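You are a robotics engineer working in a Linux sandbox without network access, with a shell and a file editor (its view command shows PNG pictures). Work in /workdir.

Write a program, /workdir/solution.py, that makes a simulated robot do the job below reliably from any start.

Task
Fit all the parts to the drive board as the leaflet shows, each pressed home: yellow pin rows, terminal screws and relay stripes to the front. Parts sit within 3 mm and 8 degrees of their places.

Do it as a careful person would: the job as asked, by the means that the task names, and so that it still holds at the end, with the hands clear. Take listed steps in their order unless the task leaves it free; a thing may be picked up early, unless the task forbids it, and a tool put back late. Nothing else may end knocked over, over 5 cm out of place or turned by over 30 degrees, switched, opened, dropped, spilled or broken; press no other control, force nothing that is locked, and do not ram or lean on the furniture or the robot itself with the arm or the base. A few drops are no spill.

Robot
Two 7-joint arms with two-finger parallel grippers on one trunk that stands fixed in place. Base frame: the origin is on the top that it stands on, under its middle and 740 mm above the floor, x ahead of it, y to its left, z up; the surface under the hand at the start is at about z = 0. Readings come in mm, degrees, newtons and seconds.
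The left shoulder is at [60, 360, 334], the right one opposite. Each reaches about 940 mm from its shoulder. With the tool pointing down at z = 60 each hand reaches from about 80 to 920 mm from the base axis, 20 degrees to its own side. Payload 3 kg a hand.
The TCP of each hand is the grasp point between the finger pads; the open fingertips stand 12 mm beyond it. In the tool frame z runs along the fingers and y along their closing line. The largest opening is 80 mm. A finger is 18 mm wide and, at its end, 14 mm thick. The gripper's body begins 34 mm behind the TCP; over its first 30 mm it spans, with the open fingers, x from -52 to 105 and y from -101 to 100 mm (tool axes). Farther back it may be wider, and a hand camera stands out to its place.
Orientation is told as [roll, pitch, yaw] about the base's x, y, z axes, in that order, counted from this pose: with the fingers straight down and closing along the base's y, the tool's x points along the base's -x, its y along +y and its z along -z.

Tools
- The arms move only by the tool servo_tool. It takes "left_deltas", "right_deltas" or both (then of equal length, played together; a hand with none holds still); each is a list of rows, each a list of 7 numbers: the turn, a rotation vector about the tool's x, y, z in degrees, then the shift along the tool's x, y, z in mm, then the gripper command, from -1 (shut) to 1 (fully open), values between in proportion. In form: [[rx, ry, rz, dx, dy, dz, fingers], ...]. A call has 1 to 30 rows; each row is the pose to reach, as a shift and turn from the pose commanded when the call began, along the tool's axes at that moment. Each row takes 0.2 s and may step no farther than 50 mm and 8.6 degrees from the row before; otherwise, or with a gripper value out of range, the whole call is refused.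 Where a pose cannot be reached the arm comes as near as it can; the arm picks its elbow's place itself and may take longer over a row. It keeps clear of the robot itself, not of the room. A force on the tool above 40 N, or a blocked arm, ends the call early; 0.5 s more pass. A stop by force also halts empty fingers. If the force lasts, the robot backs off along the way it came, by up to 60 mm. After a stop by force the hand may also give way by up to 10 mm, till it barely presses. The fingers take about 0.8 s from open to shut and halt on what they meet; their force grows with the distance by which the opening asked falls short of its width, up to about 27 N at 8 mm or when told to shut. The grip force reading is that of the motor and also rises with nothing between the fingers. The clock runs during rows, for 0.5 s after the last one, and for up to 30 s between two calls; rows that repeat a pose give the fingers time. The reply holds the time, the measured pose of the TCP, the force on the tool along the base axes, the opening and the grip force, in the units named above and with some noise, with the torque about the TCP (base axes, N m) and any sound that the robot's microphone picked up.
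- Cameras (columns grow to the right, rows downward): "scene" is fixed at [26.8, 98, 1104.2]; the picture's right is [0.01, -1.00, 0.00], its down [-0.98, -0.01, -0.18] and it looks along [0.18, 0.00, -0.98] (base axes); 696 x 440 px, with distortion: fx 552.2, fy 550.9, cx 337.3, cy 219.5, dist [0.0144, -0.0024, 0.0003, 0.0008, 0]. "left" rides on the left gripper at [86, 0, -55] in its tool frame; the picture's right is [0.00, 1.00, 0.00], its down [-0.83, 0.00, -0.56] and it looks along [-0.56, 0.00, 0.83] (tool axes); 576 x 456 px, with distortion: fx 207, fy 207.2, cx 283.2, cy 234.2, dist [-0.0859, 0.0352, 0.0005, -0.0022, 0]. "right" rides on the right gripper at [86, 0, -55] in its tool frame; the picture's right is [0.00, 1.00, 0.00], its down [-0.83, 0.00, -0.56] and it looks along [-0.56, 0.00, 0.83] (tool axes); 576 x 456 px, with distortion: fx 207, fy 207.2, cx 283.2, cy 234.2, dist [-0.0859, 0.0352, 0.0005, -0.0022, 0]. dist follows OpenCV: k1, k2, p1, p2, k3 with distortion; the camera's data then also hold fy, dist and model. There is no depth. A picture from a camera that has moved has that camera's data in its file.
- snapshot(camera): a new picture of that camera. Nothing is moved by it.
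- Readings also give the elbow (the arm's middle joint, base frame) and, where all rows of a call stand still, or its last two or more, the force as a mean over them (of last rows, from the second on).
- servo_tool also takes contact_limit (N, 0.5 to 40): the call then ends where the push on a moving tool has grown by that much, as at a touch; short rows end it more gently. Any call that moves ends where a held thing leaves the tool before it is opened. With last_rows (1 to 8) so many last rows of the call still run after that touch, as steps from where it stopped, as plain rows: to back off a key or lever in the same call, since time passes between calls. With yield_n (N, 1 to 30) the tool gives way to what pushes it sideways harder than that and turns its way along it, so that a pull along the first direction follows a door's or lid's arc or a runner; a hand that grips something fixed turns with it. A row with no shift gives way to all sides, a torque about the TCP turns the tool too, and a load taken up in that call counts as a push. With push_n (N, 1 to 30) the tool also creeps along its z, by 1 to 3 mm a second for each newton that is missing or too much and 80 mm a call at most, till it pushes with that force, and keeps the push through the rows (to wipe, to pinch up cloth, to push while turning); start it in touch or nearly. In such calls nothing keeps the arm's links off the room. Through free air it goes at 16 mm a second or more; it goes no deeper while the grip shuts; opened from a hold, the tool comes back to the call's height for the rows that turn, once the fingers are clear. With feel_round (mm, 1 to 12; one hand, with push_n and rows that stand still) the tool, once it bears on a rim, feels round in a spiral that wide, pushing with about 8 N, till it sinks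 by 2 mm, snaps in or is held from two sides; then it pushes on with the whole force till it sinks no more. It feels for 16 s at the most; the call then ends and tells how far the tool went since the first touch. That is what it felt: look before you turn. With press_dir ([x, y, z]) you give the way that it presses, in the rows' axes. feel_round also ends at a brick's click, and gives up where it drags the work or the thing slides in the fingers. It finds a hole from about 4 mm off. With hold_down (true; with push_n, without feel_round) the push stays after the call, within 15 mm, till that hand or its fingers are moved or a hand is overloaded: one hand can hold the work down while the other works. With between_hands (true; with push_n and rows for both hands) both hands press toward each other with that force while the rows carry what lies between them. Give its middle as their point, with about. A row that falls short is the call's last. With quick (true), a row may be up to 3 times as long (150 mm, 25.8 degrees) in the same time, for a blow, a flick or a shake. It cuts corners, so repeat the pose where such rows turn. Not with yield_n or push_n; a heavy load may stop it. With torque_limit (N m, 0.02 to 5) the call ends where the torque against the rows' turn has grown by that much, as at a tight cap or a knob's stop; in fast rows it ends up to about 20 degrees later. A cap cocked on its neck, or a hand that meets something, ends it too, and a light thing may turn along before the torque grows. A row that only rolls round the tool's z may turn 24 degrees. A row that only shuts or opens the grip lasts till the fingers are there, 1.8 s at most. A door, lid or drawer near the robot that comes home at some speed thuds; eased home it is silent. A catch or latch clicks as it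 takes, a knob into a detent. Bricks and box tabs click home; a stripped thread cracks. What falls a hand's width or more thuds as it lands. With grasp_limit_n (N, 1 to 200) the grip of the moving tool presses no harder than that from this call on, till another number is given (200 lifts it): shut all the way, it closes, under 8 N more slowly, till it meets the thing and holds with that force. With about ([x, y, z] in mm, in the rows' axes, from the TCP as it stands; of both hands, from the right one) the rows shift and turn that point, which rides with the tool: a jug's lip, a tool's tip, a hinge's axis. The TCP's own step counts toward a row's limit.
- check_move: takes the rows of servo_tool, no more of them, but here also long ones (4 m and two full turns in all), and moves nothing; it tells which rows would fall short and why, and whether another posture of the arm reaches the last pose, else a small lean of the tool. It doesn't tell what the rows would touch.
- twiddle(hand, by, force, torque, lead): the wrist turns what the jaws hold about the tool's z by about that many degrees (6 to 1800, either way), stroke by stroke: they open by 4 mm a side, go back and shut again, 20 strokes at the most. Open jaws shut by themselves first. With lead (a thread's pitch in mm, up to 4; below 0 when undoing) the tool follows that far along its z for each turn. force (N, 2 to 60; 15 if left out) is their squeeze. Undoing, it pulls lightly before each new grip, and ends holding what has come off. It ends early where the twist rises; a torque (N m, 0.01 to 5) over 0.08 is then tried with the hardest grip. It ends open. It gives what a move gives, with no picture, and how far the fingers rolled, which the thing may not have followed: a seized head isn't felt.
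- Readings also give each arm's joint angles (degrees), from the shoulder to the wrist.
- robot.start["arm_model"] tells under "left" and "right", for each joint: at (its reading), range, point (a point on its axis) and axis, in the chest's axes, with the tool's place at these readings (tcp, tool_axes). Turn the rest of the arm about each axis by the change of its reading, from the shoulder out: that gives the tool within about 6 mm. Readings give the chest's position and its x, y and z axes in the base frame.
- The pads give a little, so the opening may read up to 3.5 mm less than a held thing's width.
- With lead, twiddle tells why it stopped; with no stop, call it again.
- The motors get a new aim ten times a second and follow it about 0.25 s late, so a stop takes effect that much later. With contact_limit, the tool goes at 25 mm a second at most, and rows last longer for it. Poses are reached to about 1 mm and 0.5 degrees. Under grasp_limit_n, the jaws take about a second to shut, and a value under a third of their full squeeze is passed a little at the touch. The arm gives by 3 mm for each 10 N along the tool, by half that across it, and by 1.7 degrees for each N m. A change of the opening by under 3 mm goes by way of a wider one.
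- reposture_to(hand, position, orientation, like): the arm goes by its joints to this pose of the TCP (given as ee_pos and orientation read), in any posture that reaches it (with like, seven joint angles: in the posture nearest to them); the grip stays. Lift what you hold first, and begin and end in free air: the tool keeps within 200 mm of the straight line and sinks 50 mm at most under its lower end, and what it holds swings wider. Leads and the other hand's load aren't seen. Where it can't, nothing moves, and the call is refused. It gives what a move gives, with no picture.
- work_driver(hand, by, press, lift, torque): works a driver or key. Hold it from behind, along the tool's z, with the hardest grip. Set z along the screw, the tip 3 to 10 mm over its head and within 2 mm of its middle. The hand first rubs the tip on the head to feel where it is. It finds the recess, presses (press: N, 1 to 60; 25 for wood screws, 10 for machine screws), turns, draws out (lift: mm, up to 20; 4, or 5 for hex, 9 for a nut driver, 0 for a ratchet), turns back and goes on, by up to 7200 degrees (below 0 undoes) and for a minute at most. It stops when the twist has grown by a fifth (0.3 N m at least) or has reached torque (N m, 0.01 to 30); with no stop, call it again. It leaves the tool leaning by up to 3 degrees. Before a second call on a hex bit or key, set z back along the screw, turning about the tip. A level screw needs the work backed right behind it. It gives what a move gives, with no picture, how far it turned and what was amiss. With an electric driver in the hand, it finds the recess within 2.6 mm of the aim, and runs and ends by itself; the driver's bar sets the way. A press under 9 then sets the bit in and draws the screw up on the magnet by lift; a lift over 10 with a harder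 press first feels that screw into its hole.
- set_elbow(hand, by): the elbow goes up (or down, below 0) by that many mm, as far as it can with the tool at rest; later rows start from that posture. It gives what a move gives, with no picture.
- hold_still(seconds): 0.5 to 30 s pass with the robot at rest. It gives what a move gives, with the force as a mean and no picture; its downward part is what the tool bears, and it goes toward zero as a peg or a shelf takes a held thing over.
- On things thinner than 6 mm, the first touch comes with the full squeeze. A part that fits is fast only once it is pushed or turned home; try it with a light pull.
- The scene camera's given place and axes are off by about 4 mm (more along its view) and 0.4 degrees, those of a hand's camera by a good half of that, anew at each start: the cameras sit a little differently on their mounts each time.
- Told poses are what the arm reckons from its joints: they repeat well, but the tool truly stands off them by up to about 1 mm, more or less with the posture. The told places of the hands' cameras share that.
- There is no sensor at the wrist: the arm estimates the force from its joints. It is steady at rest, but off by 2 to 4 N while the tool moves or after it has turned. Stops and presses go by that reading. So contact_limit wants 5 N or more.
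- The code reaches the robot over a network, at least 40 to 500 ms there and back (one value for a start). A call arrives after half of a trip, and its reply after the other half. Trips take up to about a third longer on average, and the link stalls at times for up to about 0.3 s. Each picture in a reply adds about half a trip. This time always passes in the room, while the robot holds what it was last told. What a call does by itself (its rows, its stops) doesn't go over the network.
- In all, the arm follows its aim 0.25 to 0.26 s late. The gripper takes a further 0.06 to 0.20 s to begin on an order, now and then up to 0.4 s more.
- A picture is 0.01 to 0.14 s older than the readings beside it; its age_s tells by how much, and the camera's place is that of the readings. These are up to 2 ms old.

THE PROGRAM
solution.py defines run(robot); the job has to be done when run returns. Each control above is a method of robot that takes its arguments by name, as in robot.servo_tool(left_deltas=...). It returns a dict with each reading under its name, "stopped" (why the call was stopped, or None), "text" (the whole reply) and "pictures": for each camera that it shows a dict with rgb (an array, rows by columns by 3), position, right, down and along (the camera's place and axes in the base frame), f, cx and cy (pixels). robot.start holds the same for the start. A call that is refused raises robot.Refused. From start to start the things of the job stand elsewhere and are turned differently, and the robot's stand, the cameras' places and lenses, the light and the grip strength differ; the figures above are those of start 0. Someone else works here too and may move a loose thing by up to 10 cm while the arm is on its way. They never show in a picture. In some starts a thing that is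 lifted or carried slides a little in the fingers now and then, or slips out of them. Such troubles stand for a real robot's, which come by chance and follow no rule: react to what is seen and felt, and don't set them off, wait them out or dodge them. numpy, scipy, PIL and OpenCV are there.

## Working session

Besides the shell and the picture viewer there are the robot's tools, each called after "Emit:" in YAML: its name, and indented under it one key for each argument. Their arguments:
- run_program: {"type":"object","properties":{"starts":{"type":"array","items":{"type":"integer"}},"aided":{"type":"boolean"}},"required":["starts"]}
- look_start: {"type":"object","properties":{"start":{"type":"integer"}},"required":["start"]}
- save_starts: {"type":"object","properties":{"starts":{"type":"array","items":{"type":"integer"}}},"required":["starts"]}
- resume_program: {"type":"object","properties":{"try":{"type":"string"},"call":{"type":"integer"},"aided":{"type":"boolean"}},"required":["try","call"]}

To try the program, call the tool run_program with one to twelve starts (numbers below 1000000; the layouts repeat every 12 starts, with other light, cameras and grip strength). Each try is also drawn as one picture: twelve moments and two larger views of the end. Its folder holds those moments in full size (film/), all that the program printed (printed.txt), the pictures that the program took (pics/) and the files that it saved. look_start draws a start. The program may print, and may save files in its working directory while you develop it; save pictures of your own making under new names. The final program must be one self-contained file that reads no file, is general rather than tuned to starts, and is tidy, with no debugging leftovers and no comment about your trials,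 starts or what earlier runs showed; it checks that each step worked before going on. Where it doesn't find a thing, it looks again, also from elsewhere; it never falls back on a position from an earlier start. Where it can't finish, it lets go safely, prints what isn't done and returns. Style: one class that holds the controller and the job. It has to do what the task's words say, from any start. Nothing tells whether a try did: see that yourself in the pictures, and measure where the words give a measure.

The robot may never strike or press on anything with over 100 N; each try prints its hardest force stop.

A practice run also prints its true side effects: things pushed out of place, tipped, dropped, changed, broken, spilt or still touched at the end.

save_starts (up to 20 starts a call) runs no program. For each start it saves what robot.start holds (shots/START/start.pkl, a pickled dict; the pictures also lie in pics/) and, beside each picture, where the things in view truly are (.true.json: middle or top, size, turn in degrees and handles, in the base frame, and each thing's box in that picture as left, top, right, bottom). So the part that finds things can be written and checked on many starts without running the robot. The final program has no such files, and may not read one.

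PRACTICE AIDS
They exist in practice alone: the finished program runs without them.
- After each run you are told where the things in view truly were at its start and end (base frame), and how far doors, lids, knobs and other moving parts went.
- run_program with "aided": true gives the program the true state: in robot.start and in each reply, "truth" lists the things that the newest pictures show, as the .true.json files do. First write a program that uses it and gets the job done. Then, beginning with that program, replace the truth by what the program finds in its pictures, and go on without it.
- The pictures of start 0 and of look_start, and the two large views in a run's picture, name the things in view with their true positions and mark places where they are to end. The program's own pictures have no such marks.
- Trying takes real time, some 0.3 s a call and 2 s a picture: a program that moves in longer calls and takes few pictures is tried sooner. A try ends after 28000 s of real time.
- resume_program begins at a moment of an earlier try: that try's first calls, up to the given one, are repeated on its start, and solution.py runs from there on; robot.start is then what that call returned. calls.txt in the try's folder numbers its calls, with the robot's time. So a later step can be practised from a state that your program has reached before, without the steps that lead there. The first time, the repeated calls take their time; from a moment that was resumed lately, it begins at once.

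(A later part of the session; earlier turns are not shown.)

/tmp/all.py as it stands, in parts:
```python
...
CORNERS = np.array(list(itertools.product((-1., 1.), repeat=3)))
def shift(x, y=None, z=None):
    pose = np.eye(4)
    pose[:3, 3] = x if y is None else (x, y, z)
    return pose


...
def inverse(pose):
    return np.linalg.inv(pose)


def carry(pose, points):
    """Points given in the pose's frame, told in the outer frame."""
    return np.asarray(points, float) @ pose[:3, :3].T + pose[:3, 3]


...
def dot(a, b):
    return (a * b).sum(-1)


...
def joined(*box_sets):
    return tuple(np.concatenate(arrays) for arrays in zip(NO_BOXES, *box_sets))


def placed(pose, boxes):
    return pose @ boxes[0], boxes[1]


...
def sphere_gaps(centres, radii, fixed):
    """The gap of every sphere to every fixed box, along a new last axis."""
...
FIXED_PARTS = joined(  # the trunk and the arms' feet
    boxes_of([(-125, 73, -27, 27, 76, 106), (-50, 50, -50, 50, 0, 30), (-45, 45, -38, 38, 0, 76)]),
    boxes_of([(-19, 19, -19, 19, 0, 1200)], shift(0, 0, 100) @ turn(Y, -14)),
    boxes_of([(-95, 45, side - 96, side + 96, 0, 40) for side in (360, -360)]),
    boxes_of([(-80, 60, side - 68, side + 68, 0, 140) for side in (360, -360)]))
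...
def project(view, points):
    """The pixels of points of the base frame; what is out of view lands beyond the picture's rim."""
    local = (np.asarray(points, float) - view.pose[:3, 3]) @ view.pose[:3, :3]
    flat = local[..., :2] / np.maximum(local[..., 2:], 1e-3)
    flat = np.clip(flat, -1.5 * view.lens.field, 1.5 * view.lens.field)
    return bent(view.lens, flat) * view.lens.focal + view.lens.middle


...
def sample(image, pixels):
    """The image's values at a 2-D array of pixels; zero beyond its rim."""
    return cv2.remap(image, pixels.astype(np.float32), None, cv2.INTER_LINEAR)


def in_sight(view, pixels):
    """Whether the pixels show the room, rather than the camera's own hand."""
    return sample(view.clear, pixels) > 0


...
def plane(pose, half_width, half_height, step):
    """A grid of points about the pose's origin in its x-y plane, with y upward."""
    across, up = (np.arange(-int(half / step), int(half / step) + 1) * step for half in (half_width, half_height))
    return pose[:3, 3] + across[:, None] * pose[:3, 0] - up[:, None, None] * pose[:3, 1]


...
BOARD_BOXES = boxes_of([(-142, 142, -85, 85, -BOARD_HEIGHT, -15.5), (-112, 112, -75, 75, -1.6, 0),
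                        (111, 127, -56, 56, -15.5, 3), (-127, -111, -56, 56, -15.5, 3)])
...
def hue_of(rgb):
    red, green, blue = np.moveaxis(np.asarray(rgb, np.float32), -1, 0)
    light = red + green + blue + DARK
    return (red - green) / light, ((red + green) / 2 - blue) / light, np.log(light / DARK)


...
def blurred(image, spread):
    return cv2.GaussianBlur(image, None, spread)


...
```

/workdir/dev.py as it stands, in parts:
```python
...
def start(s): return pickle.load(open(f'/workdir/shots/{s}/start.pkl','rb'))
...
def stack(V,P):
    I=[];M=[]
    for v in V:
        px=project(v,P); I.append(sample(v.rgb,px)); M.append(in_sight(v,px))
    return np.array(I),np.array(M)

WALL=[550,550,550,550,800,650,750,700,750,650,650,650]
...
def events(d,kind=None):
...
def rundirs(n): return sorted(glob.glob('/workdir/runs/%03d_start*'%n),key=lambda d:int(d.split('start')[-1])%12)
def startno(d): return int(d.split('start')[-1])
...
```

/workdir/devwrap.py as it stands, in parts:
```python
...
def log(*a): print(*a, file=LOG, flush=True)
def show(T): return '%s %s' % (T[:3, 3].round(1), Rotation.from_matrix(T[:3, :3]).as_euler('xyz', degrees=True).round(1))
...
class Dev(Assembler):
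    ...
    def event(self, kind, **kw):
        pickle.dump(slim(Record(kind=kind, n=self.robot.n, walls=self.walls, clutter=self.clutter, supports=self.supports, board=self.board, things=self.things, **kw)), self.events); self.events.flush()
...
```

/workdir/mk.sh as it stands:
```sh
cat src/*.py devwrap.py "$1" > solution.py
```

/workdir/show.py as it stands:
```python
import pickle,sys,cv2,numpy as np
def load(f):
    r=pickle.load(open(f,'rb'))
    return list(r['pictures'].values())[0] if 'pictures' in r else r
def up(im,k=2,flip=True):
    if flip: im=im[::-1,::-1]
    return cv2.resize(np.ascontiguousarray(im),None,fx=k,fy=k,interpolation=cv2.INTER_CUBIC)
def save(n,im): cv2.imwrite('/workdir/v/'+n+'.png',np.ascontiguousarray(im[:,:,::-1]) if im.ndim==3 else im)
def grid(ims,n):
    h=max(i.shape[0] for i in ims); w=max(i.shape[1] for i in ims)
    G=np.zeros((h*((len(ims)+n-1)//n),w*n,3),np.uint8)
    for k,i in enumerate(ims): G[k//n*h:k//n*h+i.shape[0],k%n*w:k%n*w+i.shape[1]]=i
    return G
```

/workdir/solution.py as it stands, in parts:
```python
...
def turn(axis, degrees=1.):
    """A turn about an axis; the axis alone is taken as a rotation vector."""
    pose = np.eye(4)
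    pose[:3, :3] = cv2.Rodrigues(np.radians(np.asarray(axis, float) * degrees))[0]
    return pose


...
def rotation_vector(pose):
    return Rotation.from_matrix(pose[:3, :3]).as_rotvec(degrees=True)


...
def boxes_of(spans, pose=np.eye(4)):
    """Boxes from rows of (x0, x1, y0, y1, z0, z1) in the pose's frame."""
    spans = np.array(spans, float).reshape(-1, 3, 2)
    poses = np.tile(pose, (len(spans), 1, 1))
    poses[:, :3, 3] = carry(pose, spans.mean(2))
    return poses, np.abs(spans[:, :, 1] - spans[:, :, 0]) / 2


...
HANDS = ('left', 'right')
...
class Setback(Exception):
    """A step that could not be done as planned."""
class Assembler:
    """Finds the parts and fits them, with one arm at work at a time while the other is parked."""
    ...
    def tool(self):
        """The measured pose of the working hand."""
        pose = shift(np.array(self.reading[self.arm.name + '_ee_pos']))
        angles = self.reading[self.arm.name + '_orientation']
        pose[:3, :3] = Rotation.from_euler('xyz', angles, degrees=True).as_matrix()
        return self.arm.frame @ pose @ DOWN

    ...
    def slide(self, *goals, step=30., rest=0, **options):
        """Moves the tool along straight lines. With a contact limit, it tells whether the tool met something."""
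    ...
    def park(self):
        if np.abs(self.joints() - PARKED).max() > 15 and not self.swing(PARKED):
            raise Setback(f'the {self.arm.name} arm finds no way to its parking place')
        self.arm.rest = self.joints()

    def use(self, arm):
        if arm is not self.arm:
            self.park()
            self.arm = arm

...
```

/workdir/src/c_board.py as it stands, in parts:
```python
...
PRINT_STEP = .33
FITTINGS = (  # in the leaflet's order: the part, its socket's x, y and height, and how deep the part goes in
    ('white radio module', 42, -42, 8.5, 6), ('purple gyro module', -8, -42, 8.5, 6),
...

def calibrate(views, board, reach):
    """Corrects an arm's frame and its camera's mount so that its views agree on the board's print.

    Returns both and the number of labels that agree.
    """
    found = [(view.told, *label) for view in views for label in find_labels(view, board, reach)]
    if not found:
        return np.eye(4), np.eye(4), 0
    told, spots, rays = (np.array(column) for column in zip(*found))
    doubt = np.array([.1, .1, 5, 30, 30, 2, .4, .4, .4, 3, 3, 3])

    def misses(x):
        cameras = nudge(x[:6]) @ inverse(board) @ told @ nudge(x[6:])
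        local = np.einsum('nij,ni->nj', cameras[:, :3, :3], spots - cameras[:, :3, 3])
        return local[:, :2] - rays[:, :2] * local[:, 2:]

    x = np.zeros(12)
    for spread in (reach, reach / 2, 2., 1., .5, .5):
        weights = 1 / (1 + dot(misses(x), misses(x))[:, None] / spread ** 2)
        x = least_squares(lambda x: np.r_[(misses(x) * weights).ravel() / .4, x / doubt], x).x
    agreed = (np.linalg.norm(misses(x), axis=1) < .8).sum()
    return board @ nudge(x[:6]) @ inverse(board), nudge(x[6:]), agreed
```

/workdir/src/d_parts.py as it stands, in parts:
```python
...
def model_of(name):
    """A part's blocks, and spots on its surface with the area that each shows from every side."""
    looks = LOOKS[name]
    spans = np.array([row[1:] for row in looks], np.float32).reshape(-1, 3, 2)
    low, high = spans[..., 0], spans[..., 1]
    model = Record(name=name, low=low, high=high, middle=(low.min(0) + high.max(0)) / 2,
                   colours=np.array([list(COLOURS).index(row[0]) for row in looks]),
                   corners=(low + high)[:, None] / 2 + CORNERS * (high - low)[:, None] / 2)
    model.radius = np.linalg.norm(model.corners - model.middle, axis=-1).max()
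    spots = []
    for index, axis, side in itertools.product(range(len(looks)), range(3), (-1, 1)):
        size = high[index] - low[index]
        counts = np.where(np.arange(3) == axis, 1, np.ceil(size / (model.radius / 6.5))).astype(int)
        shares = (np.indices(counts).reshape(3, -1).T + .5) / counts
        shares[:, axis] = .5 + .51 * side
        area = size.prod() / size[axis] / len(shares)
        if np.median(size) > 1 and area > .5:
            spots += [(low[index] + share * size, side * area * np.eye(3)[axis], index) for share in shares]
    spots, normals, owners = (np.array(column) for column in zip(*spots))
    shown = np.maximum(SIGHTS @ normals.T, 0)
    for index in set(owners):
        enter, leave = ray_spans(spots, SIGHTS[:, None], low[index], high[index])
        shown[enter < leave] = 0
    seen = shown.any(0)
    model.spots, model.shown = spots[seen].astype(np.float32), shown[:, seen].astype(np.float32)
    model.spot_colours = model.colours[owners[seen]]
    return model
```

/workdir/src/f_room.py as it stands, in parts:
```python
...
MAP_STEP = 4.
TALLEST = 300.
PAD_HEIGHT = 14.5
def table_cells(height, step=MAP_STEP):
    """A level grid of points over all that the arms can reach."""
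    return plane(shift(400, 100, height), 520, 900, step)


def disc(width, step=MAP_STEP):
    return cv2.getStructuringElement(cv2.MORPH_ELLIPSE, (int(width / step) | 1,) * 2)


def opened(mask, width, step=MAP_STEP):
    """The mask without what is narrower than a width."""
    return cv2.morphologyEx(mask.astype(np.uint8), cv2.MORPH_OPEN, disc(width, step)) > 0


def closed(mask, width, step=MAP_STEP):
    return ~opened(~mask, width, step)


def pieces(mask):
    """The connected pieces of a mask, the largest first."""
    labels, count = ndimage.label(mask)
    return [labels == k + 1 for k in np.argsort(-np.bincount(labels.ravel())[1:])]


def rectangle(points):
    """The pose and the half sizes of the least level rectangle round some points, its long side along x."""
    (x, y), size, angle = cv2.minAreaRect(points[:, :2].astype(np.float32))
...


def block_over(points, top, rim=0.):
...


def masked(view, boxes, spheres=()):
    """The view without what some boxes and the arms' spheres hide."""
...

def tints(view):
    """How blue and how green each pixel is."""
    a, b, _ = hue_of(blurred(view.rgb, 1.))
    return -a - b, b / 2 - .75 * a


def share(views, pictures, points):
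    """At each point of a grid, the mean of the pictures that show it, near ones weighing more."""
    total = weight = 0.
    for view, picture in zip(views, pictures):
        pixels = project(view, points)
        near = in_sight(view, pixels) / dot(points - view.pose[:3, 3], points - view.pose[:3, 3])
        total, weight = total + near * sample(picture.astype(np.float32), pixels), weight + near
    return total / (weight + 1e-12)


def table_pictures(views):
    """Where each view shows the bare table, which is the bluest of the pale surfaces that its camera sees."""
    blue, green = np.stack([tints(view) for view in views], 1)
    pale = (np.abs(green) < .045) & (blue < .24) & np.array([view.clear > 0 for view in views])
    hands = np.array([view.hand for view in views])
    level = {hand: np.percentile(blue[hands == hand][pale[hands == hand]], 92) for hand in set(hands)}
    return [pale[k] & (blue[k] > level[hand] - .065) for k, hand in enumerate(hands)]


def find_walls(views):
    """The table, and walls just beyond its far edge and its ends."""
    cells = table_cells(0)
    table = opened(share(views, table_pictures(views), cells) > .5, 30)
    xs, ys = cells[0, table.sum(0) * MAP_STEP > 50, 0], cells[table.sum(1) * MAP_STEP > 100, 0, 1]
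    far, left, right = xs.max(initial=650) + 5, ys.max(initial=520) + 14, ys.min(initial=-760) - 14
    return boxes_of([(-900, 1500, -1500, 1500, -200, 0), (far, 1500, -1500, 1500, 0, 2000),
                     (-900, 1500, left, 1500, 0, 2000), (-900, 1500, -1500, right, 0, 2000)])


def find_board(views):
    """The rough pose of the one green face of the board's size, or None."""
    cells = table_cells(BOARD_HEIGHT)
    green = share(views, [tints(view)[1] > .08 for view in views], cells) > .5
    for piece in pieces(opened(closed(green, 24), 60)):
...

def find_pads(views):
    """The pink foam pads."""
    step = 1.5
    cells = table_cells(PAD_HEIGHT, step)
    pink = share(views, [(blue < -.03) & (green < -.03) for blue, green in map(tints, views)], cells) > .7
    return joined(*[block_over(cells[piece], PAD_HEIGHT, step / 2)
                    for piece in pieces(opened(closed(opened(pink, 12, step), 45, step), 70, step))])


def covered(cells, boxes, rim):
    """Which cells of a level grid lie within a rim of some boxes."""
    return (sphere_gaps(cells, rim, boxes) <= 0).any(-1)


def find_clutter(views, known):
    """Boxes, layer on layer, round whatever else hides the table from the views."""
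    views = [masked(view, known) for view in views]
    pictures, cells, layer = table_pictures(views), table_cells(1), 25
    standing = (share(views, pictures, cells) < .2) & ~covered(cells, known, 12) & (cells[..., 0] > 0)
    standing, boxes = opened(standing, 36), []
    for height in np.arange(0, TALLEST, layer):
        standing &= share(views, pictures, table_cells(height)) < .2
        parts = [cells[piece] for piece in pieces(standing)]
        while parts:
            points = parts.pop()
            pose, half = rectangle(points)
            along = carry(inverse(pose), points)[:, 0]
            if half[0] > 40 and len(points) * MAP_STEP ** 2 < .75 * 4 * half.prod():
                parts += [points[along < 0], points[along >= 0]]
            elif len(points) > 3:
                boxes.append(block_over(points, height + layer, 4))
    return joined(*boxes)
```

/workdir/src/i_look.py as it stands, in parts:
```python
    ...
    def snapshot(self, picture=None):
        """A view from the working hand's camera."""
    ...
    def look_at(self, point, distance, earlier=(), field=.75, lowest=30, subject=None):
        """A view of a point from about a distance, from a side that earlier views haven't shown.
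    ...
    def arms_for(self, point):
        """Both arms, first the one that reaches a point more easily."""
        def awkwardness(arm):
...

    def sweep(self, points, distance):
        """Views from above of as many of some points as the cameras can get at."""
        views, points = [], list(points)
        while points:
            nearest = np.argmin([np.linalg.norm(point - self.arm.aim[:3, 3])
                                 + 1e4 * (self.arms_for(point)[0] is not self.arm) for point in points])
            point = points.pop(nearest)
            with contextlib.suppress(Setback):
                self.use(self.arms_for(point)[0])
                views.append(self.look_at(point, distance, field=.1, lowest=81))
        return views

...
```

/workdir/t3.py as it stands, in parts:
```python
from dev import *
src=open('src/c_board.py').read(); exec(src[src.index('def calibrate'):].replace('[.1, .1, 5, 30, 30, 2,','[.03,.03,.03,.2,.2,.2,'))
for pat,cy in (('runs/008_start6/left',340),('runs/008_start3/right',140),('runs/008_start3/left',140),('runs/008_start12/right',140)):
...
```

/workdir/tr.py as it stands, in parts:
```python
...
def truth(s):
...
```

View /workdir/v/a.png

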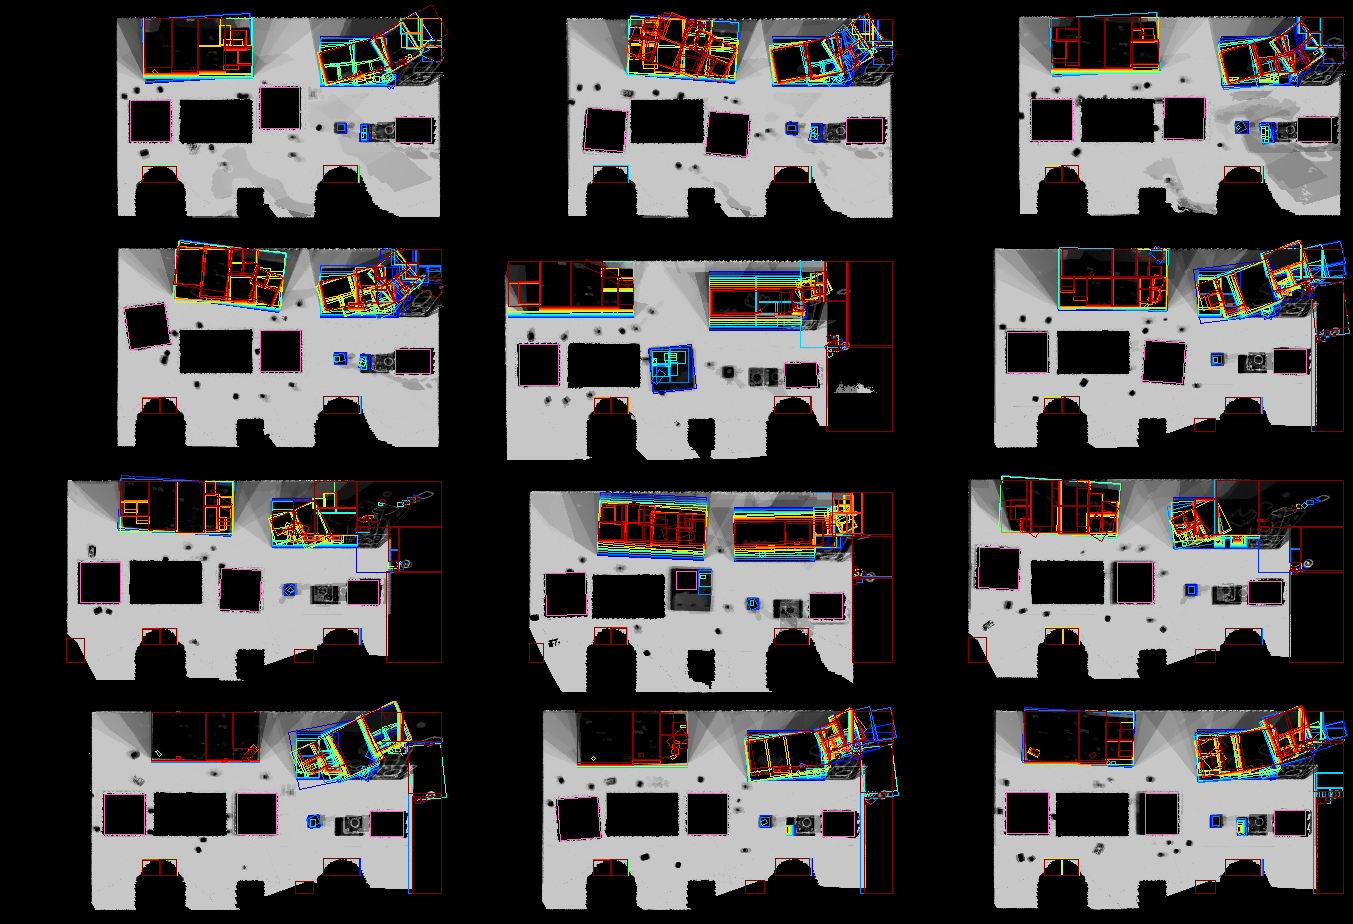

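```bash
cd /workdir && python3 - <<'E'
p='src/f_room.py'; s=open(p).read()
i=s.index("def tints"); j=s.index("def find_walls")
s=s[:i]+'''def tints(view):
    """How blue, how green and how light each pixel is."""
    a, b, light = hue_of(blurred(view.rgb.astype(np.float32), 1.))
    return -a - b, b / 2 - .75 * a, light


def share(views, pictures, points, unseen=0.):
    """At each point of a grid, the mean of the pictures that show it, near ones weighing more."""
    total, weight = 1e-12 * unseen, 1e-12
    for view, picture in zip(views, pictures):
        pixels = project(view, points)
        near = in_sight(view, pixels) / dot(points - view.pose[:3, 3], points - view.pose[:3, 3])
        total, weight = total + near * sample(picture.astype(np.float32), pixels), weight + near
    return total / weight


def table_tints(views):
    """The views' tints, told from the table's, which is the bluest of the large pale surfaces that a camera sees."""
    blue, green, light = np.stack([tints(view) for view in views], 1)
    pale = (np.abs(green) < .045) & (blue < .24) & (light > 1.7) & np.array([view.clear > 0 for view in views])
    for hand in {view.hand for view in views}:
        own = np.array([view.hand == hand for view in views])
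        table = pale[own] & (blue[own] > np.percentile(blue[own][pale[own]], 92) - .05)
        blue[own] -= np.median(blue[own][table])
        green[own] -= np.median(green[own][table])
    return zip(blue, green, light)


def table_pictures(views):
    """Where each view shows the bare table."""
    pictures = []
    for blue, green, light in table_tints(views):
        alike = (blue > -.055) & (blue < .13) & (np.abs(blurred(green, 1.5)) < .022)
        even = cv2.morphologyEx(light, cv2.MORPH_GRADIENT, disc(3, 1)) < .22
        pictures.append(opened(alike & even, 7, 1))
    return pictures


'''+s[j:]
i=s.index("def find_pads")
s=s[:i]+'''def find_pads(views):
    """The pink foam pads."""
    pictures = [(green < -.018) & (green > -.13) & (blue < -.04) & (blue > -.45) for blue, green, _ in table_tints(views)]
    cells, pads = table_cells(PAD_HEIGHT), []
    for piece in pieces(opened(closed(share(views, pictures, cells) > .4, 30), 100)):
        near = plane(shift(cells[piece].mean(0)), 130, 130, 1.)
        pink = share(views, pictures, near)
        pink = opened(closed(opened(pink > .65 * np.median(pink[70:190, 70:190]), 9, 1), 40, 1), 40, 1)
        pads += [block_over(near[piece], PAD_HEIGHT) for piece in pieces(pink)[:1]]
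    return joined(*pads)


def covered(cells, boxes, rim):
    """Which points of a grid lie within a rim of some boxes."""
    return (sphere_gaps(cells, rim, boxes) <= 0).any(-1)


def blocks_over(points, top):
    """Boxes that cover a patch of points closely."""
    pose, half = rectangle(points)
    local = carry(inverse(pose), points)[:, :2]
    if np.linalg.norm(local[:, None] - CORNERS[::2, :2] * half, axis=-1).min(0).max() < 36:
        return block_over(points, top, 3)
    return joined(blocks_over(points[local[:, 0] < 0], top), blocks_over(points[local[:, 0] >= 0], top))


def find_clutter(views, known):
    """Boxes, layer on layer, round whatever else hides the table from the views."""
    views = [masked(view, known) for view in views]
    pictures, cells, layer, boxes = table_pictures(views), table_cells(1), 40, []
    standing = opened((share(views, pictures, cells, unseen=1) < .3) & ~covered(cells, known, 25), 38)
    for height in np.arange(0, TALLEST - layer, layer):
        standing &= closed(share(views, pictures, table_cells(height)) < .25, 30)
        boxes += [blocks_over(cells[piece], height + layer) for piece in pieces(opened(standing, 10))]
    return joined(*boxes)
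'''
open(p,'w').write(s)
p='dev.py'; s=open(p).read()
s+='''TR=pickle.load(open('/workdir/truth.pkl','rb'))
def topx(P): return np.stack([(1000-P[...,1])/4,(920-P[...,0])/4],-1)
def drawb(im,B,col=None):
    for P,h in zip(*B):
        top=P[2,3]+h[2]; c=col or tuple(int(x) for x in cv2.applyColorMap(np.uint8([[min(255,top*.85)]]),cv2.COLORMAP_JET)[0,0,::-1])
        cv2.polylines(im,[cv2.convexHull(topx(carry(P,CORNERS*h)).round().astype(np.int32))],True,c)
'''
open(p,'w').write(s)
E
cat > a.py <<'E'
from dev import *
ims=[]
for d in rundirs(12):
    s=startno(d); e=events(d)[0]; t=time.time(); W=find_walls(e.views); w=W[0][:,:3,3]-W[1]
    pads=find_pads(e.views); t1=time.time()-t; known=joined(FIXED_PARTS,pads,placed(e.board,BOARD_BOXES),(e.walls[0][1:],e.walls[1][1:]))
    C=find_clutter(e.views,known)
    print(s,w[1,0],w[2,1]-WALL[s%12],round(time.time()-t,1),len(C[0]),[(min((P[:2,3]-t['centre'][:2] for t in TR[s%12] if 'pad' in t['name']),key=np.linalg.norm).round().tolist(),(2*h[:2]).round().tolist()) for P,h in zip(*pads)])
    V=[masked(v,known) for v in e.views]; m=share(V,table_pictures(V),table_cells(0)); im=np.ascontiguousarray(np.dstack([(m*200).astype(np.uint8)]*3).transpose(1,0,2)[::-1])
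    drawb(im,C); drawb(im,pads,(255,100,200))
    ims.append(im[30:])
save('a',grid(ims,3))
E
python3 a.py
```

```text
48 733.0 -8.0 3.4 138 [([-2.0, -1.0], [169.0, 167.0]), ([-1.0, -0.0], [170.0, 165.0])]
49 733.0 -8.0 2.9 115 [([-1.0, -4.0], [172.0, 169.0]), ([-1.0, -1.0], [166.0, 161.0])]
50 737.0 -8.0 3.2 126 [([3.0, 3.0], [171.0, 168.0]), ([3.0, -0.0], [166.0, 165.0])]
51 733.0 -8.0 2.9 137 [([1.0, 1.0], [168.0, 167.0]), ([1.0, -3.0], [167.0, 164.0])]
52 689.0 -10.0 3.8 180 [([-3.0, -2.0], [170.0, 166.0]), ([-3.0, 1.0], [175.0, 168.0])]
53 733.0 -8.0 3.7 143 [([-2.0, -3.0], [165.0, 164.0]), ([-0.0, -4.0], [170.0, 165.0])]
54 733.0 -8.0 2.9 146 [([1.0, -5.0], [170.0, 168.0]), ([0.0, -1.0], [164.0, 162.0])]
55 689.0 -6.0 3.4 142 [([-3.0, 3.0], [171.0, 168.0]), ([0.0, 1.0], [178.0, 166.0])]
56 733.0 -8.0 3.3 153 [([1.0, -7.0], [166.0, 164.0]), ([-1.0, 1.0], [168.0, 168.0])]
57 733.0 -4.0 2.9 137 [([-2.0, 0.0], [168.0, 167.0]), ([-3.0, -1.0], [170.0, 166.0])]
58 733.0 -4.0 3.1 141 [([-2.0, -1.0], [168.0, 166.0]), ([-2.0, -1.0], [169.0, 166.0])]
59 737.0 -8.0 3.1 144 [([0.0, -4.0], [173.0, 167.0]), ([-0.0, 2.0], [168.0, 165.0])]
```

View /workdir/v/a.png

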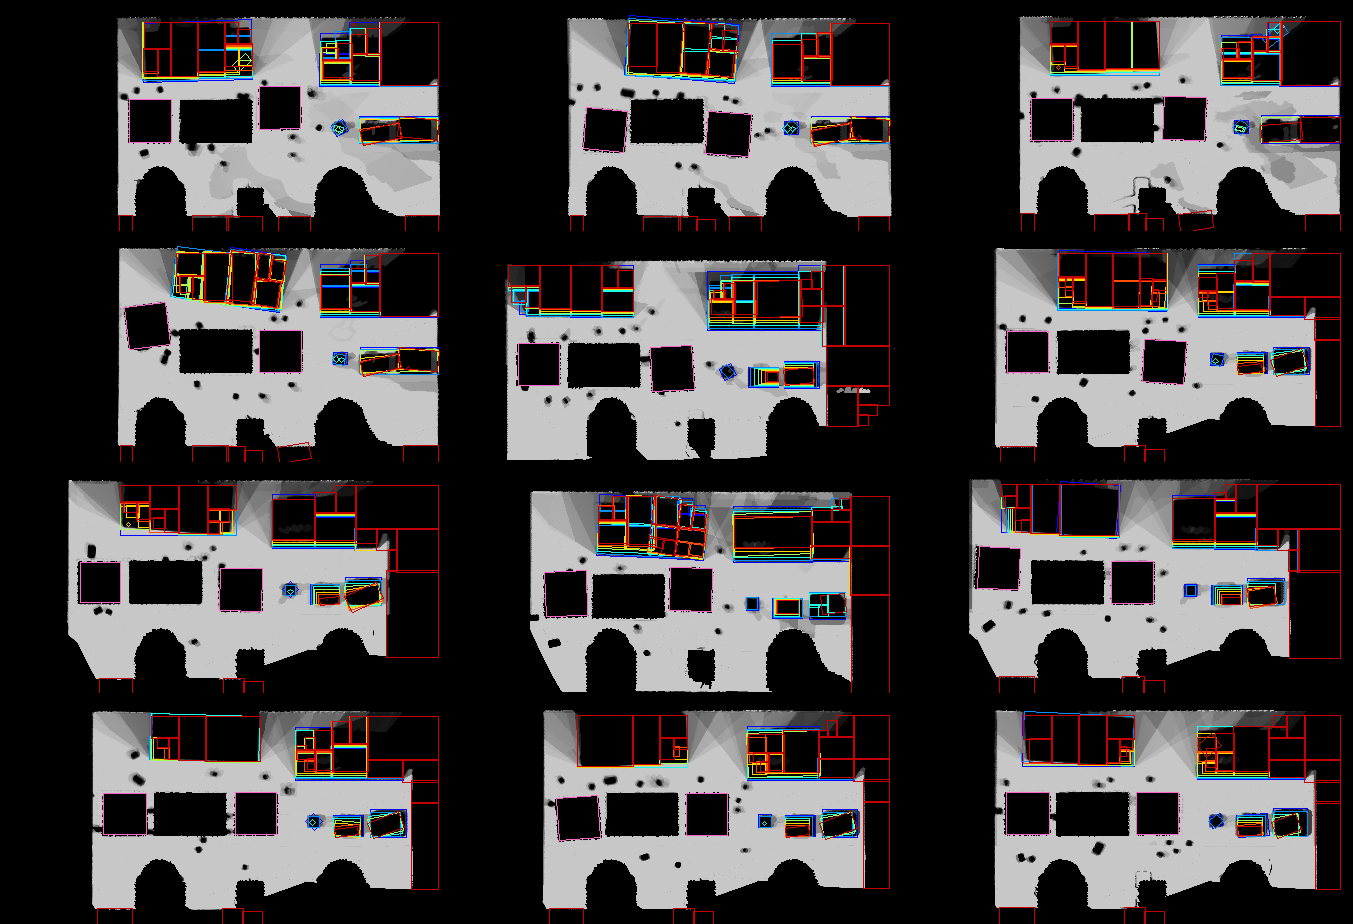

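```bash
cd /workdir && python3 - <<'E'
p='src/f_room.py'; s=open(p).read()
i=s.index("def blocks_over")
s=s[:i]+'''def blocks_over(points, top):
    """Boxes that cover a patch of points closely."""
    pose, half = rectangle(points)
    local = carry(inverse(pose), points)[:, :2]
    if np.linalg.norm(local[:, None] - CORNERS[::2, :2] * half, axis=-1).min(0).max() < 70:
        return block_over(points, top, 2)
    return joined(blocks_over(points[local[:, 0] < 0], top), blocks_over(points[local[:, 0] >= 0], top))


def find_clutter(views, known):
    """Boxes, layer on layer, round whatever else hides the table from the views and is larger than a part."""
    views = [masked(view, known) for view in views]
    pictures, cells, layer, boxes = table_pictures(views), table_cells(1), 40, []
    bare = [share(views, pictures, table_cells(height), unseen=height == 0) for height in range(0, TALLEST, layer)]
    table = cells[opened(bare[0] > .5, 30) & (share(views, pictures, cells) > 0)]
    on_table = ((cells >= table.min(0) - (0, 100, 0)) & (cells <= table.max(0) + (300, 100, 0))).all(-1)
    standing = opened((bare[0] < .3) & on_table & ~covered(cells, known, 20), 38)
    standing = ndimage.binary_propagation(standing & (bare[1] < .25), mask=standing)
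    for number, through in enumerate(bare):
        standing &= closed(through < .25, 30)
        boxes += [blocks_over(cells[piece], (number + 1) * layer) for piece in pieces(opened(standing, 10))]
    return joined(*boxes)
'''
s=s.replace("TALLEST = 300.","TALLEST = 280").replace("xs.max(initial=650) + 5, ys.max(initial=520) + 14, ys.min(initial=-760) - 14","xs.max(initial=650) + 8, ys.max(initial=520) + 18, ys.min(initial=-760) - 18")
open(p,'w').write(s)
p='src/d_parts.py'; s=open(p).read()
s=s.replace("    spots = []\n","    model.boxes = boxes_of(np.c_[low.min(0), high.max(0)])\n    spots = []\n")
open(p,'w').write(s)
p='src/i_look.py'; s=open(p).read()
i=s.index("    def sweep")
s=s[:i]+'''    def sweep(self, xs, ys, height):
        """Views from a height, over as many points of a grid as the cameras can get at."""
        views, points = [], [np.array([x, y, height - 100.]) for x in xs for y in ys]
        while points:
            nearest = np.argmin([np.linalg.norm(point - self.arm.aim[:3, 3])
                                 + 1e4 * (self.arms_for(point)[0] is not self.arm) for point in points])
            point = points.pop(nearest)
            with contextlib.suppress(Setback):
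                self.use(self.arms_for(point)[0])
                views.append(self.look_at(point, 100, field=.1, lowest=80))
        return views

    def calibrate(self):
        """Sets the working arm and its camera right by the board's print; the first arm sets the board right."""
        arm, views = self.arm, []
        for number, aim in enumerate(3 * [(-55, -35), (-50, 30), (0, 0), (50, 35), (55, -30)] * 2):
            with contextlib.suppress(Setback):
                views.append(self.look_at(carry(self.board, (*aim, 14)), 105, views, field=.3, lowest=48))
            if number % 10 == 9:
                for reach in (16, 4, 3):
                    arm.frame, arm.mount, agreed = calibration(views, self.board, reach)
                    if not any(other.calibrated for other in self.arms):
                        level = shift(*arm.frame[:2, 3], 0) @ turn(Z, rotation_vector(arm.frame)[2])
                        self.board, arm.frame = inverse(level) @ self.board, inverse(level) @ arm.frame
                    for view in views:
                        view.pose = arm.frame @ view.told @ arm.mount
                arm.aim, arm.calibrated = self.tool(), agreed >= 50
                if arm.calibrated:
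                    return
        raise Setback(f"the {arm.name} camera cannot read the board's print")

    def map_table(self, views):
        for view in views:
            arm = self.arms[HANDS.index(view.hand)]
            view.pose = arm.frame @ view.told @ arm.mount
        self.walls, self.pads = find_walls(views), find_pads(views)
        self.supports = joined(self.pads, placed(self.board, joined(BOARD_BOXES, SOCKET_BOXES)))
        walls = tuple(array[1:] for array in self.walls)
        self.clutter = find_clutter(views, joined(FIXED_PARTS, walls, self.supports))

    def survey(self):
        """Maps the room from high above, sets the cameras right, and maps it again from nearer."""
        views = []
        for self.arm in self.arms:
            views.append(self.snapshot(self.robot.start['pictures'][self.arm.name]))
        self.walls = find_walls(views)
        for self.arm in self.arms:
            self.arm.opening = 0.
            self.slide(shift(0, 0, max(TALLEST + 70 - self.arm.aim[2, 3], 0)) @ self.arm.aim, rest=3)
            self.park()
            views.append(self.snapshot())
        self.walls = find_walls(views)
        far, left = (self.walls[0][k + 1, k, 3] - self.walls[1][k + 1, k] for k in (0, 1))
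        self.clutter = boxes_of([(220, 1500, -1500, 1500, 0, TALLEST)])
        for height in (TALLEST + 130, TALLEST + 200):
            views += self.sweep((220, far - 130), np.linspace(-330, left - 170, 4), height)
            self.board = find_board(views)
            if self.board is not None:
                break
        else:
            raise Setback('the drive board is not to be seen')
        self.map_table(views)
        for arm in self.arms_for(self.arm.aim[:3, 3]):
            self.use(arm)
            self.calibrate()
        x, y, _ = self.board[:3, 3]
        near = self.sweep(x + np.array([-210, -40, 120]), y + np.array([-400, -230, -60, 110, 270]), 230)
        self.map_table(views + near)
        return views, near
'''
open(p,'w').write(s)
p='src/c_board.py'; s=open(p).read()
s=s.replace("def calibrate(","def calibration(")
i=s.index("FITTINGS = ("); j=s.index("BOARD_BOXES")
s=s[:i]+'''SOCKETS = [  # in the leaflet's order, with how deep the part goes in
    Record(name=name, x=x, y=y, length=length, width=width, height=height, depth=depth)
    for name, places, length, width, height, depth in (
        ('white radio module', [(42, -42)], 28, 22, 8.5, 6),
        ('purple gyro module', [(-8, -42)], 20.5, 19.5, 8.5, 6),
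        ('blue processor module', [(-66, -42)], 43, 27, 8.5, 6),
        ('red driver module', [(-84, 8), (-44, 8), (-4, 8)], 23, 17, 8.5, 6),
        ('yellow blade fuse', [(90, -46)], 21, 7.5, 8.5, 6.5),
        ('blue blade fuse', [(90, -14)], 21, 7.5, 8.5, 6.5),
        ('red blade fuse', [(90, 18)], 21, 7.5, 8.5, 6.5),
        ('orange terminal plug', [(90, 54)], 13, 11.6, 8.5, 8),
        ('green terminal plug', [(-84, 54), (-44, 54), (-4, 54)], 18, 11.6, 8.5, 8),
        ('black relay', [(42, 52), (42, 8)], 18, 25, 10.5, 9))
    for x, y in places]
SOCKET_BOXES = boxes_of([(s.x - s.length / 2, s.x + s.length / 2, s.y - s.width / 2, s.y + s.width / 2, 0, s.height)
                         for s in SOCKETS])
'''+s[j:]
open(p,'w').write(s)
import pickle
TR=pickle.load(open('truth.pkl','rb'))
open('truthlit.py','w').write('TR='+repr({k:[t for t in v if t['name'].split()[-1] in('module','fuse','plug','relay')] for k,v in TR.items()})+'''
def layout_of(robot):
    return max(TR,key=lambda L:sum(np.abs(np.subtract(a['centre'],b['centre'])).max()<4 for a in TR[L] for b in robot.start['truth']))
def true_things(L):
    out=[]
    for t in TR[L]:
        s=np.array(t['size'])/2
        if t['tilt']>20: s[:2]=s.max()*1.2
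        out.append(Record(middle=np.array(t['centre']),truth=t,boxes=boxes_of([(-s[0],s[0],-s[1],s[1],0,t['foot_top_z'][1])],shift(*t['centre'][:2],0)@turn(Z,t['yaw']))))
    return out
''')
E
echo 'cat src/*.py devwrap.py truthlit.py "$1" > solution.py' > mk.sh
cat > e7.py <<'E'
def run(robot):
    j = Dev(robot)
    high, near = j.survey()
    log('board', show(j.board), [(show(a.frame), show(a.mount), np.mean(a.offsets,0)) for a in j.arms])
    j.event('survey', high=high, near=near)
    j.things = true_things(layout_of(robot)); left = list(j.things)
    while left:
        t = left.pop(np.argmin([np.linalg.norm(t.middle - j.arm.aim[:3, 3]) + 1e4 * (j.arms_for(t.middle)[0] is not j.arm) for t in left]))
        log('PART', t.truth); views = []
        for k in range(4):
            try:
                j.use(j.arms_for(t.middle)[0]); views.append(j.look_at(np.maximum(t.middle,(-999,-999,4)), 85, views, subject=t))
            except Setback: pass
        j.event('part', views=views, truth=t.truth)
E
sh mk.sh e7.py; python3 - <<'E'
from dev import *
d=rundirs(12)[4]; e=events(d)[0]
j=Assembler(Record(start=start(4))); j.board=e.board; j.map_table(e.views); print(len(j.clutter[0]))
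E
```

```text
92
```

Emit:
run_program:
  starts: [60,64]
  aided: true

```text
start 60: the program ran to its end; ended at 608 s after 361 calls; force stops 0; side effects: none; picture: runs/013_start60/film.png
truly, at the start (base frame, mm): blue processor module middle [225.0, 228.0, 20.0], turned -19.0 degrees; purple gyro module middle [417.0, 501.0, 5.0], turned 83.0 degrees; red driver module middle [445.0, 360.0, 11.0], turned 20.0 degrees; green terminal plug middle [214.0, 157.0, 6.0], turned 84.0 degrees; red driver module middle [442.0, 452.0, 11.0], turned -8.0 degrees; green terminal plug middle [256.0, -167.0, 10.0], turned -68.0 degrees; red driver module middle [418.0, 19.0, 11.0], turned 131.0 degrees; green terminal plug middle [149.0, 106.0, 10.0], turned 160.0 degrees; orange terminal plug middle [185.0, -167.0, 10.0], turned 58.0 degrees; black relay middle [428.0, -65.0, 23.0], turned -90.0 degrees; black relay middle [426.0, -244.0, 18.0], turned -82.0 degrees; red blade fuse middle [290.0, -275.0, 2.0], turned 140.0 degrees; blue blade fuse middle [475.0, -54.0, 2.0], turned -94.0 degrees; yellow blade fuse middle [417.0, 45.0, 2.0], turned 43.0 degrees; leaflet middle [584.0, 209.0, 133.0], turned -87.0 degrees; leaflet middle [554.0, -495.0, 133.0], turned -90.0 degrees
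truly, at the end (base frame, mm): blue processor module middle [225.0, 228.0, 20.0], turned -19.0 degrees; purple gyro module middle [417.0, 501.0, 5.0], turned 83.0 degrees; white radio module middle [194.0, 424.0, 6.0], turned -70.0 degrees; red driver module middle [445.0, 360.0, 11.0], turned 20.0 degrees; green terminal plug middle [214.0, 157.0, 6.0], turned 84.0 degrees; red driver module middle [442.0, 452.0, 11.0], turned -8.0 degrees; green terminal plug middle [256.0, -167.0, 10.0], turned -68.0 degrees; red driver module middle [418.0, 19.0, 11.0], turned 131.0 degrees; green terminal plug middle [149.0, 106.0, 10.0], turned 160.0 degrees; orange terminal plug middle [185.0, -167.0, 10.0], turned 58.0 degrees; black relay middle [428.0, -65.0, 23.0], turned -90.0 degrees; black relay middle [426.0, -244.0, 18.0], turned -82.0 degrees; red blade fuse middle [290.0, -275.0, 2.0], turned 140.0 degrees; module pad middle [320.0, 402.0, 7.0], turned -90.0 degrees; leaflet middle [584.0, 209.0, 133.0], turned -87.0 degrees

start 64: the program ran to its end; ended at 904 s after 526 calls; force stops 0; side effects: none; picture: runs/013_start64/film.png
truly, at the start (base frame, mm): blue processor module middle [189.0, 699.0, 21.0], turned 167.0 degrees; purple gyro module middle [127.0, 613.0, 5.0], turned -168.0 degrees; white radio module middle [385.0, 678.0, 6.0], turned -174.0 degrees; red driver module middle [378.0, 545.0, 11.0], turned 135.0 degrees; green terminal plug middle [271.0, -31.0, 10.0], turned 5.0 degrees; red driver module middle [150.0, 448.0, 11.0], turned -93.0 degrees; green terminal plug middle [403.0, 409.0, 10.0], turned 36.0 degrees; red driver module middle [125.0, 544.0, 11.0], turned 39.0 degrees; green terminal plug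 middle [479.0, 195.0, 10.0], turned 144.0 degrees; orange terminal plug middle [415.0, 259.0, 10.0], turned 45.0 degrees; black relay middle [291.0, 221.0, 12.0], turned -169.0 degrees; black relay middle [311.0, 119.0, 23.0], turned 93.0 degrees; red blade fuse middle [160.0, 161.0, 2.0], turned 9.0 degrees; blue blade fuse middle [36.0, 98.0, 2.0], turned -45.0 degrees; yellow blade fuse middle [406.0, 314.0, 2.0], turned -134.0 degrees; leaflet middle [504.0, -245.0, 133.0], turned -90.0 degrees
truly, at the end (base frame, mm): blue processor module middle [189.0, 699.0, 21.0], turned 167.0 degrees; white radio module middle [385.0, 678.0, 6.0], turned -174.0 degrees; red driver module middle [378.0, 545.0, 11.0], turned 135.0 degrees; red driver module middle [150.0, 448.0, 11.0], turned -93.0 degrees; green terminal plug middle [403.0, 409.0, 10.0], turned 36.0 degrees; red driver module middle [125.0, 544.0, 11.0], turned 39.0 degrees; green terminal plug middle [479.0, 195.0, 10.0], turned 144.0 degrees; orange terminal plug middle [415.0, 259.0, 10.0], turned 45.0 degrees; black relay middle [291.0, 221.0, 12.0], turned -169.0 degrees; black relay middle [311.0, 119.0, 23.0], turned 93.0 degrees; red blade fuse middle [160.0, 161.0, 2.0], turned 9.0 degrees; yellow blade fuse middle [406.0, 314.0, 2.0], turned -134.0 degrees; slotted pad middle [255.0, 116.0, 8.0], turned -87.0 degrees
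```

```bash
cd /workdir; for s in 60 64; do f=runs/013_start$s/log.txt; grep -B1 '^board' $f | cut -c1-400; grep -c repos $f; grep -c servo $f; grep -E 'SETBACK|REFUSED' $f | cut -c1-250 | sort | uniq -c | sort -rn | head; tail -1 $f; done; grep -A22 "PART.*378" runs/013_start64/log.txt | cut -c1-110
```

```text
  #129 servo l 6 [392.8, 357.0, 160.9] [-9.0, 18.6, -137.4] [5, -18, -1, 169, -43, 30, -94] dq 0.0 F [2.2, -1.8, 0.3] w 0.0 22.0  t 224.9 132 16 
board [320.3 140.2  21.5] [  0.    0.  -90.1] [('[0.  0.  0.3] [-0.1  0.  -0. ]', '[-0.  -0.4 -0.7] [-0.2  0.1  0.3]', array([-0.5, -1.1, -0.6])), ('[ 0.8 -1.8  0.7] [-0.  -0.   0.2]', '[ 0.6 -1.8  3.4] [ 0.2 -0.1  0.3]', array([ 0.5,  1. , -1.4]))]
129
137
     12 SETBACK the right arm fell short
     11 SETBACK the left arm finds no way there
      8 SETBACK the left camera cannot get a view
      4 SETBACK the right arm did not move: it found no way there; nothing moved
      2 SETBACK the right camera cannot get a view
      1 SETBACK the left arm fell short
      1   #347 reposture_to REFUSED {'hand': '', 'position': array([256., 411.,  95.]), 'orientation': array([ 21., -14.,  -2.]), 'like': array([ 54.,  58.,  30.,  77., -59.,  35., 111.])} it found no way there; nothing moved
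      1   #344 reposture_to REFUSED {'hand': '', 'position': array([175., 364.,  72.]), 'orientation': array([ -12.,  -28., -144.]), 'like': array([  47.,   78.,   56.,   56.,  -29.,   77., -128.])} it found no way there; nothing moved
      1   #338 reposture_to REFUSED {'hand': '', 'position': array([259., 404.,  83.]), 'orientation': array([17., -9., -3.]), 'like': array([ 55.,  59.,  28.,  76., -46.,  37., 104.])} it found no way there; nothing moved
      1   #333 reposture_to REFUSED {'hand': '', 'position': array([183., 397.,  93.]), 'orientation': array([ -19.,  -22., -159.]), 'like': array([  36.,   83.,   69.,   69.,  -47.,   59., -107.])} it found no way there; nothing moved
  #360 servo r 2 [265.2, 451.9, 61.9] [10.4, -27.2, 49.0] [53, 72, 35, 63, -60, 30, 55] dq 1.0 F [1.9, 2.9, 0.4] w 0.0 20.2  t 607.4 360 51 
  #184 repos l 0 [25.5, 603.0, 144.2] [0.2, 24.4, -115.2] [-67, -18, -63, 168, -148, -12, -97] dq 2.0 F [1.9, 2.2, 2.0] w 0.0 20.7  t 300.8 168 21 
board [270.2 389.9  21.5] [  0.    0.  -90.1] [('[-0.   0.  -0.4] [-0.  -0.1  0. ]', '[2.9 3.1 3.7] [-0.3  0.4 -0. ]', array([-0.9, -0.1, -0.7])), ('[ 0.5 -0.4 -0.3] [-0.1 -0.   0. ]', '[ 1.3  3.  -0.2] [-0.3 -0.   0.2]', array([ 0.6,  0.2, -1.1]))]
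258
170
      6 SETBACK the right camera cannot get a view
      4 SETBACK the left arm fell short
      4 SETBACK the left arm did not move: it found no way there; nothing moved
      2 SETBACK the right arm did not move: it found no way there; nothing moved
      2 SETBACK the left arm finds no way there
      1   #507 reposture_to REFUSED {'hand': '', 'position': array([242., 431., 107.]), 'orientation': array([ 19., -12.,  31.]), 'like': array([ 39.,  76.,  62.,  70., -73.,  48.,  72.])} it found no way there; nothing moved
      1   #49 reposture_to REFUSED {'hand': '', 'position': array([269., 162., 602.]), 'orientation': array([-103.,  -72.,  106.]), 'like': array([ 15., -91.,  30., 166., -42.,  27.,  86.])} it found no way there; nothing moved
      1   #481 reposture_to REFUSED {'hand': '', 'position': array([-51., 143., 969.]), 'orientation': array([-176.,   27.,  -24.]), 'like': array([-22., -89.,   2., 121., -52., -25., -86.])} it found no way there; nothing moved
      1   #310 reposture_to REFUSED {'hand': '', 'position': array([315., 424., 650.]), 'orientation': array([112.,  81., -67.]), 'like': array([ -14.,  -70.,  -20.,  146., -127.,  -25.,  -60.])} it found no way there; nothing moved
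      1   #286 reposture_to REFUSED {'hand': '', 'position': array([376., 374., 743.]), 'orientation': array([ 63., -30., -95.]), 'like': array([-13., -61.,  -2., 132.,  38.,  54., -98.])} it found no way there; nothing moved
  #525 servo r 2 [221.2, 145.2, 51.4] [0.7, -33.0, 28.4] [126, 43, -54, 137, -46, -8, 105] dq 1.0 F [1.1, 1.5, 1.1] w 0.0 21.4  t 903.9 537 65 
PART {'name': 'red driver module', 'centre': [378.0, 545.0, 11.0], 'size': [21.0, 15.0, 22.0], 'yaw': 135.0, '
  #266 servo l 2 [51.6, 586.0, 74.6] [9.2, 0.1, 144.6] [-42, 22, -53, 152, -151, -24, -157] dq 1.0 F [2.6, -0.
  #267 repos l 0 [139.9, 632.2, 77.3] [-1.9, 2.3, 170.5] [-38, 18, -49, 152, -132, -21, -141] dq 2.0 F [0.7, -
  #268 repos l 0 [267.4, 615.3, 150.6] [25.1, 25.1, -10.2] [-18, -15, -24, 166, -67, 45, 0] dq 1.0 F [-1.7, 2.
  #269 repos l 0 [274.5, 587.4, 112.6] [17.7, 2.6, 63.4] [-28, -7, -15, 164, -32, 35, 48] dq 0.0 F [-3.3, 1.1,
  #270 repos l 0 [288.8, 594.0, 82.4] [9.0, 0.3, 144.8] [-29, 1, -16, 163, 5, 25, 95] dq 11.0 F [-3.5, 0.8, -1
  #271 servo l 2 [308.7, 574.5, 42.9] [9.2, -0.3, 144.1] [-27, 11, -11, 161, 14, 18, 92] dq 1.0 F [-4.7, 2.9, 
  #273 servo l 2 [290.2, 594.6, 82.7] [9.2, -0.3, 144.1] [-28, 2, -18, 163, 4, 25, 95] dq 0.0 F [-3.1, 2.7, -0
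  #274 repos l 0 [283.6, 515.9, 108.1] [3.0, -34.3, -109.8] [-27, -1, -17, 159, 21, 54, -170] dq 5.0 F [3.0, -
  #275 servo l 2 [316.7, 514.7, 62.7] [3.4, -34.5, -110.7] [-29, 11, -10, 153, 29, 49, -174] dq 4.0 F [3.1, -0
  #277 servo l 14 [389.2, 493.5, 62.2] [19.3, -34.4, -42.0] [-25, 8, 0, 159, 133, 30, -191] dq 1.0 F [-0.3, 0.
  #279 servo l 2 [407.0, 537.4, 60.3] [19.1, -34.4, -42.1] [-27, 12, -3, 154, 123, 30, -186] dq 1.0 F [1.0, -0
PART {'name': 'green terminal plug', 'centre': [403.0, 409.0, 10.0], 'size': [15.0, 12.0, 20.0], 'yaw': 36.0, 
  #281 servo l 6 [406.8, 370.4, 68.6] [19.5, -34.2, -42.0] [-10, 6, 7, 160, 163, 26, -201] dq 2.0 F [1.1, 0.5,
  #283 servo l 3 [370.2, 371.7, 120.8] [19.4, -34.3, -42.0] [-8, -11, 8, 169, 156, 18, -189] dq 1.0 F [1.9, -0
  #284 repos l 0 [378.4, 556.8, 244.8] [20.8, -39.9, -7.9] [-36, -26, 17, 164, 123, 5, -140] dq 1.0 F [-0.2, 0
  #285 repos l 0 [500.2, 463.7, 542.6] [57.7, -50.7, -73.8] [-23, -44, 7, 148, 80, 28, -118] dq 2.0 F [1.5, 0.
  #286 reposture_to REFUSED {'hand': '', 'position': array([376., 374., 743.]), 'orientation': array([ 63., -3
SETBACK the left arm did not move: it found no way there; nothing moved
  #287 repos l 0 [489.2, 247.7, 417.9] [16.3, -60.0, -49.8] [34, -38, -9, 157, 85, 1, -101] dq 2.0 F [2.3, 0.9
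  #288 repos l 0 [338.7, 91.7, 292.6] [1.0, -44.6, -47.7] [89, -32, -24, 166, 87, -24, -81] dq 1.0 F [2.1, -0.
  #289 repos l 0 [320.2, 422.7, 114.6] [-20.9, -23.0, 103.1] [103, 28, -68, 170, 118, -6, 18] dq 2.0 F [-3.2, 
  #290 servo l 3 [356.3, 422.8, 62.8] [-20.8, -23.2, 103.0] [92, 47, -54, 161, 123, 8, 20] dq 0.0 F [-3.3, 0.8
```

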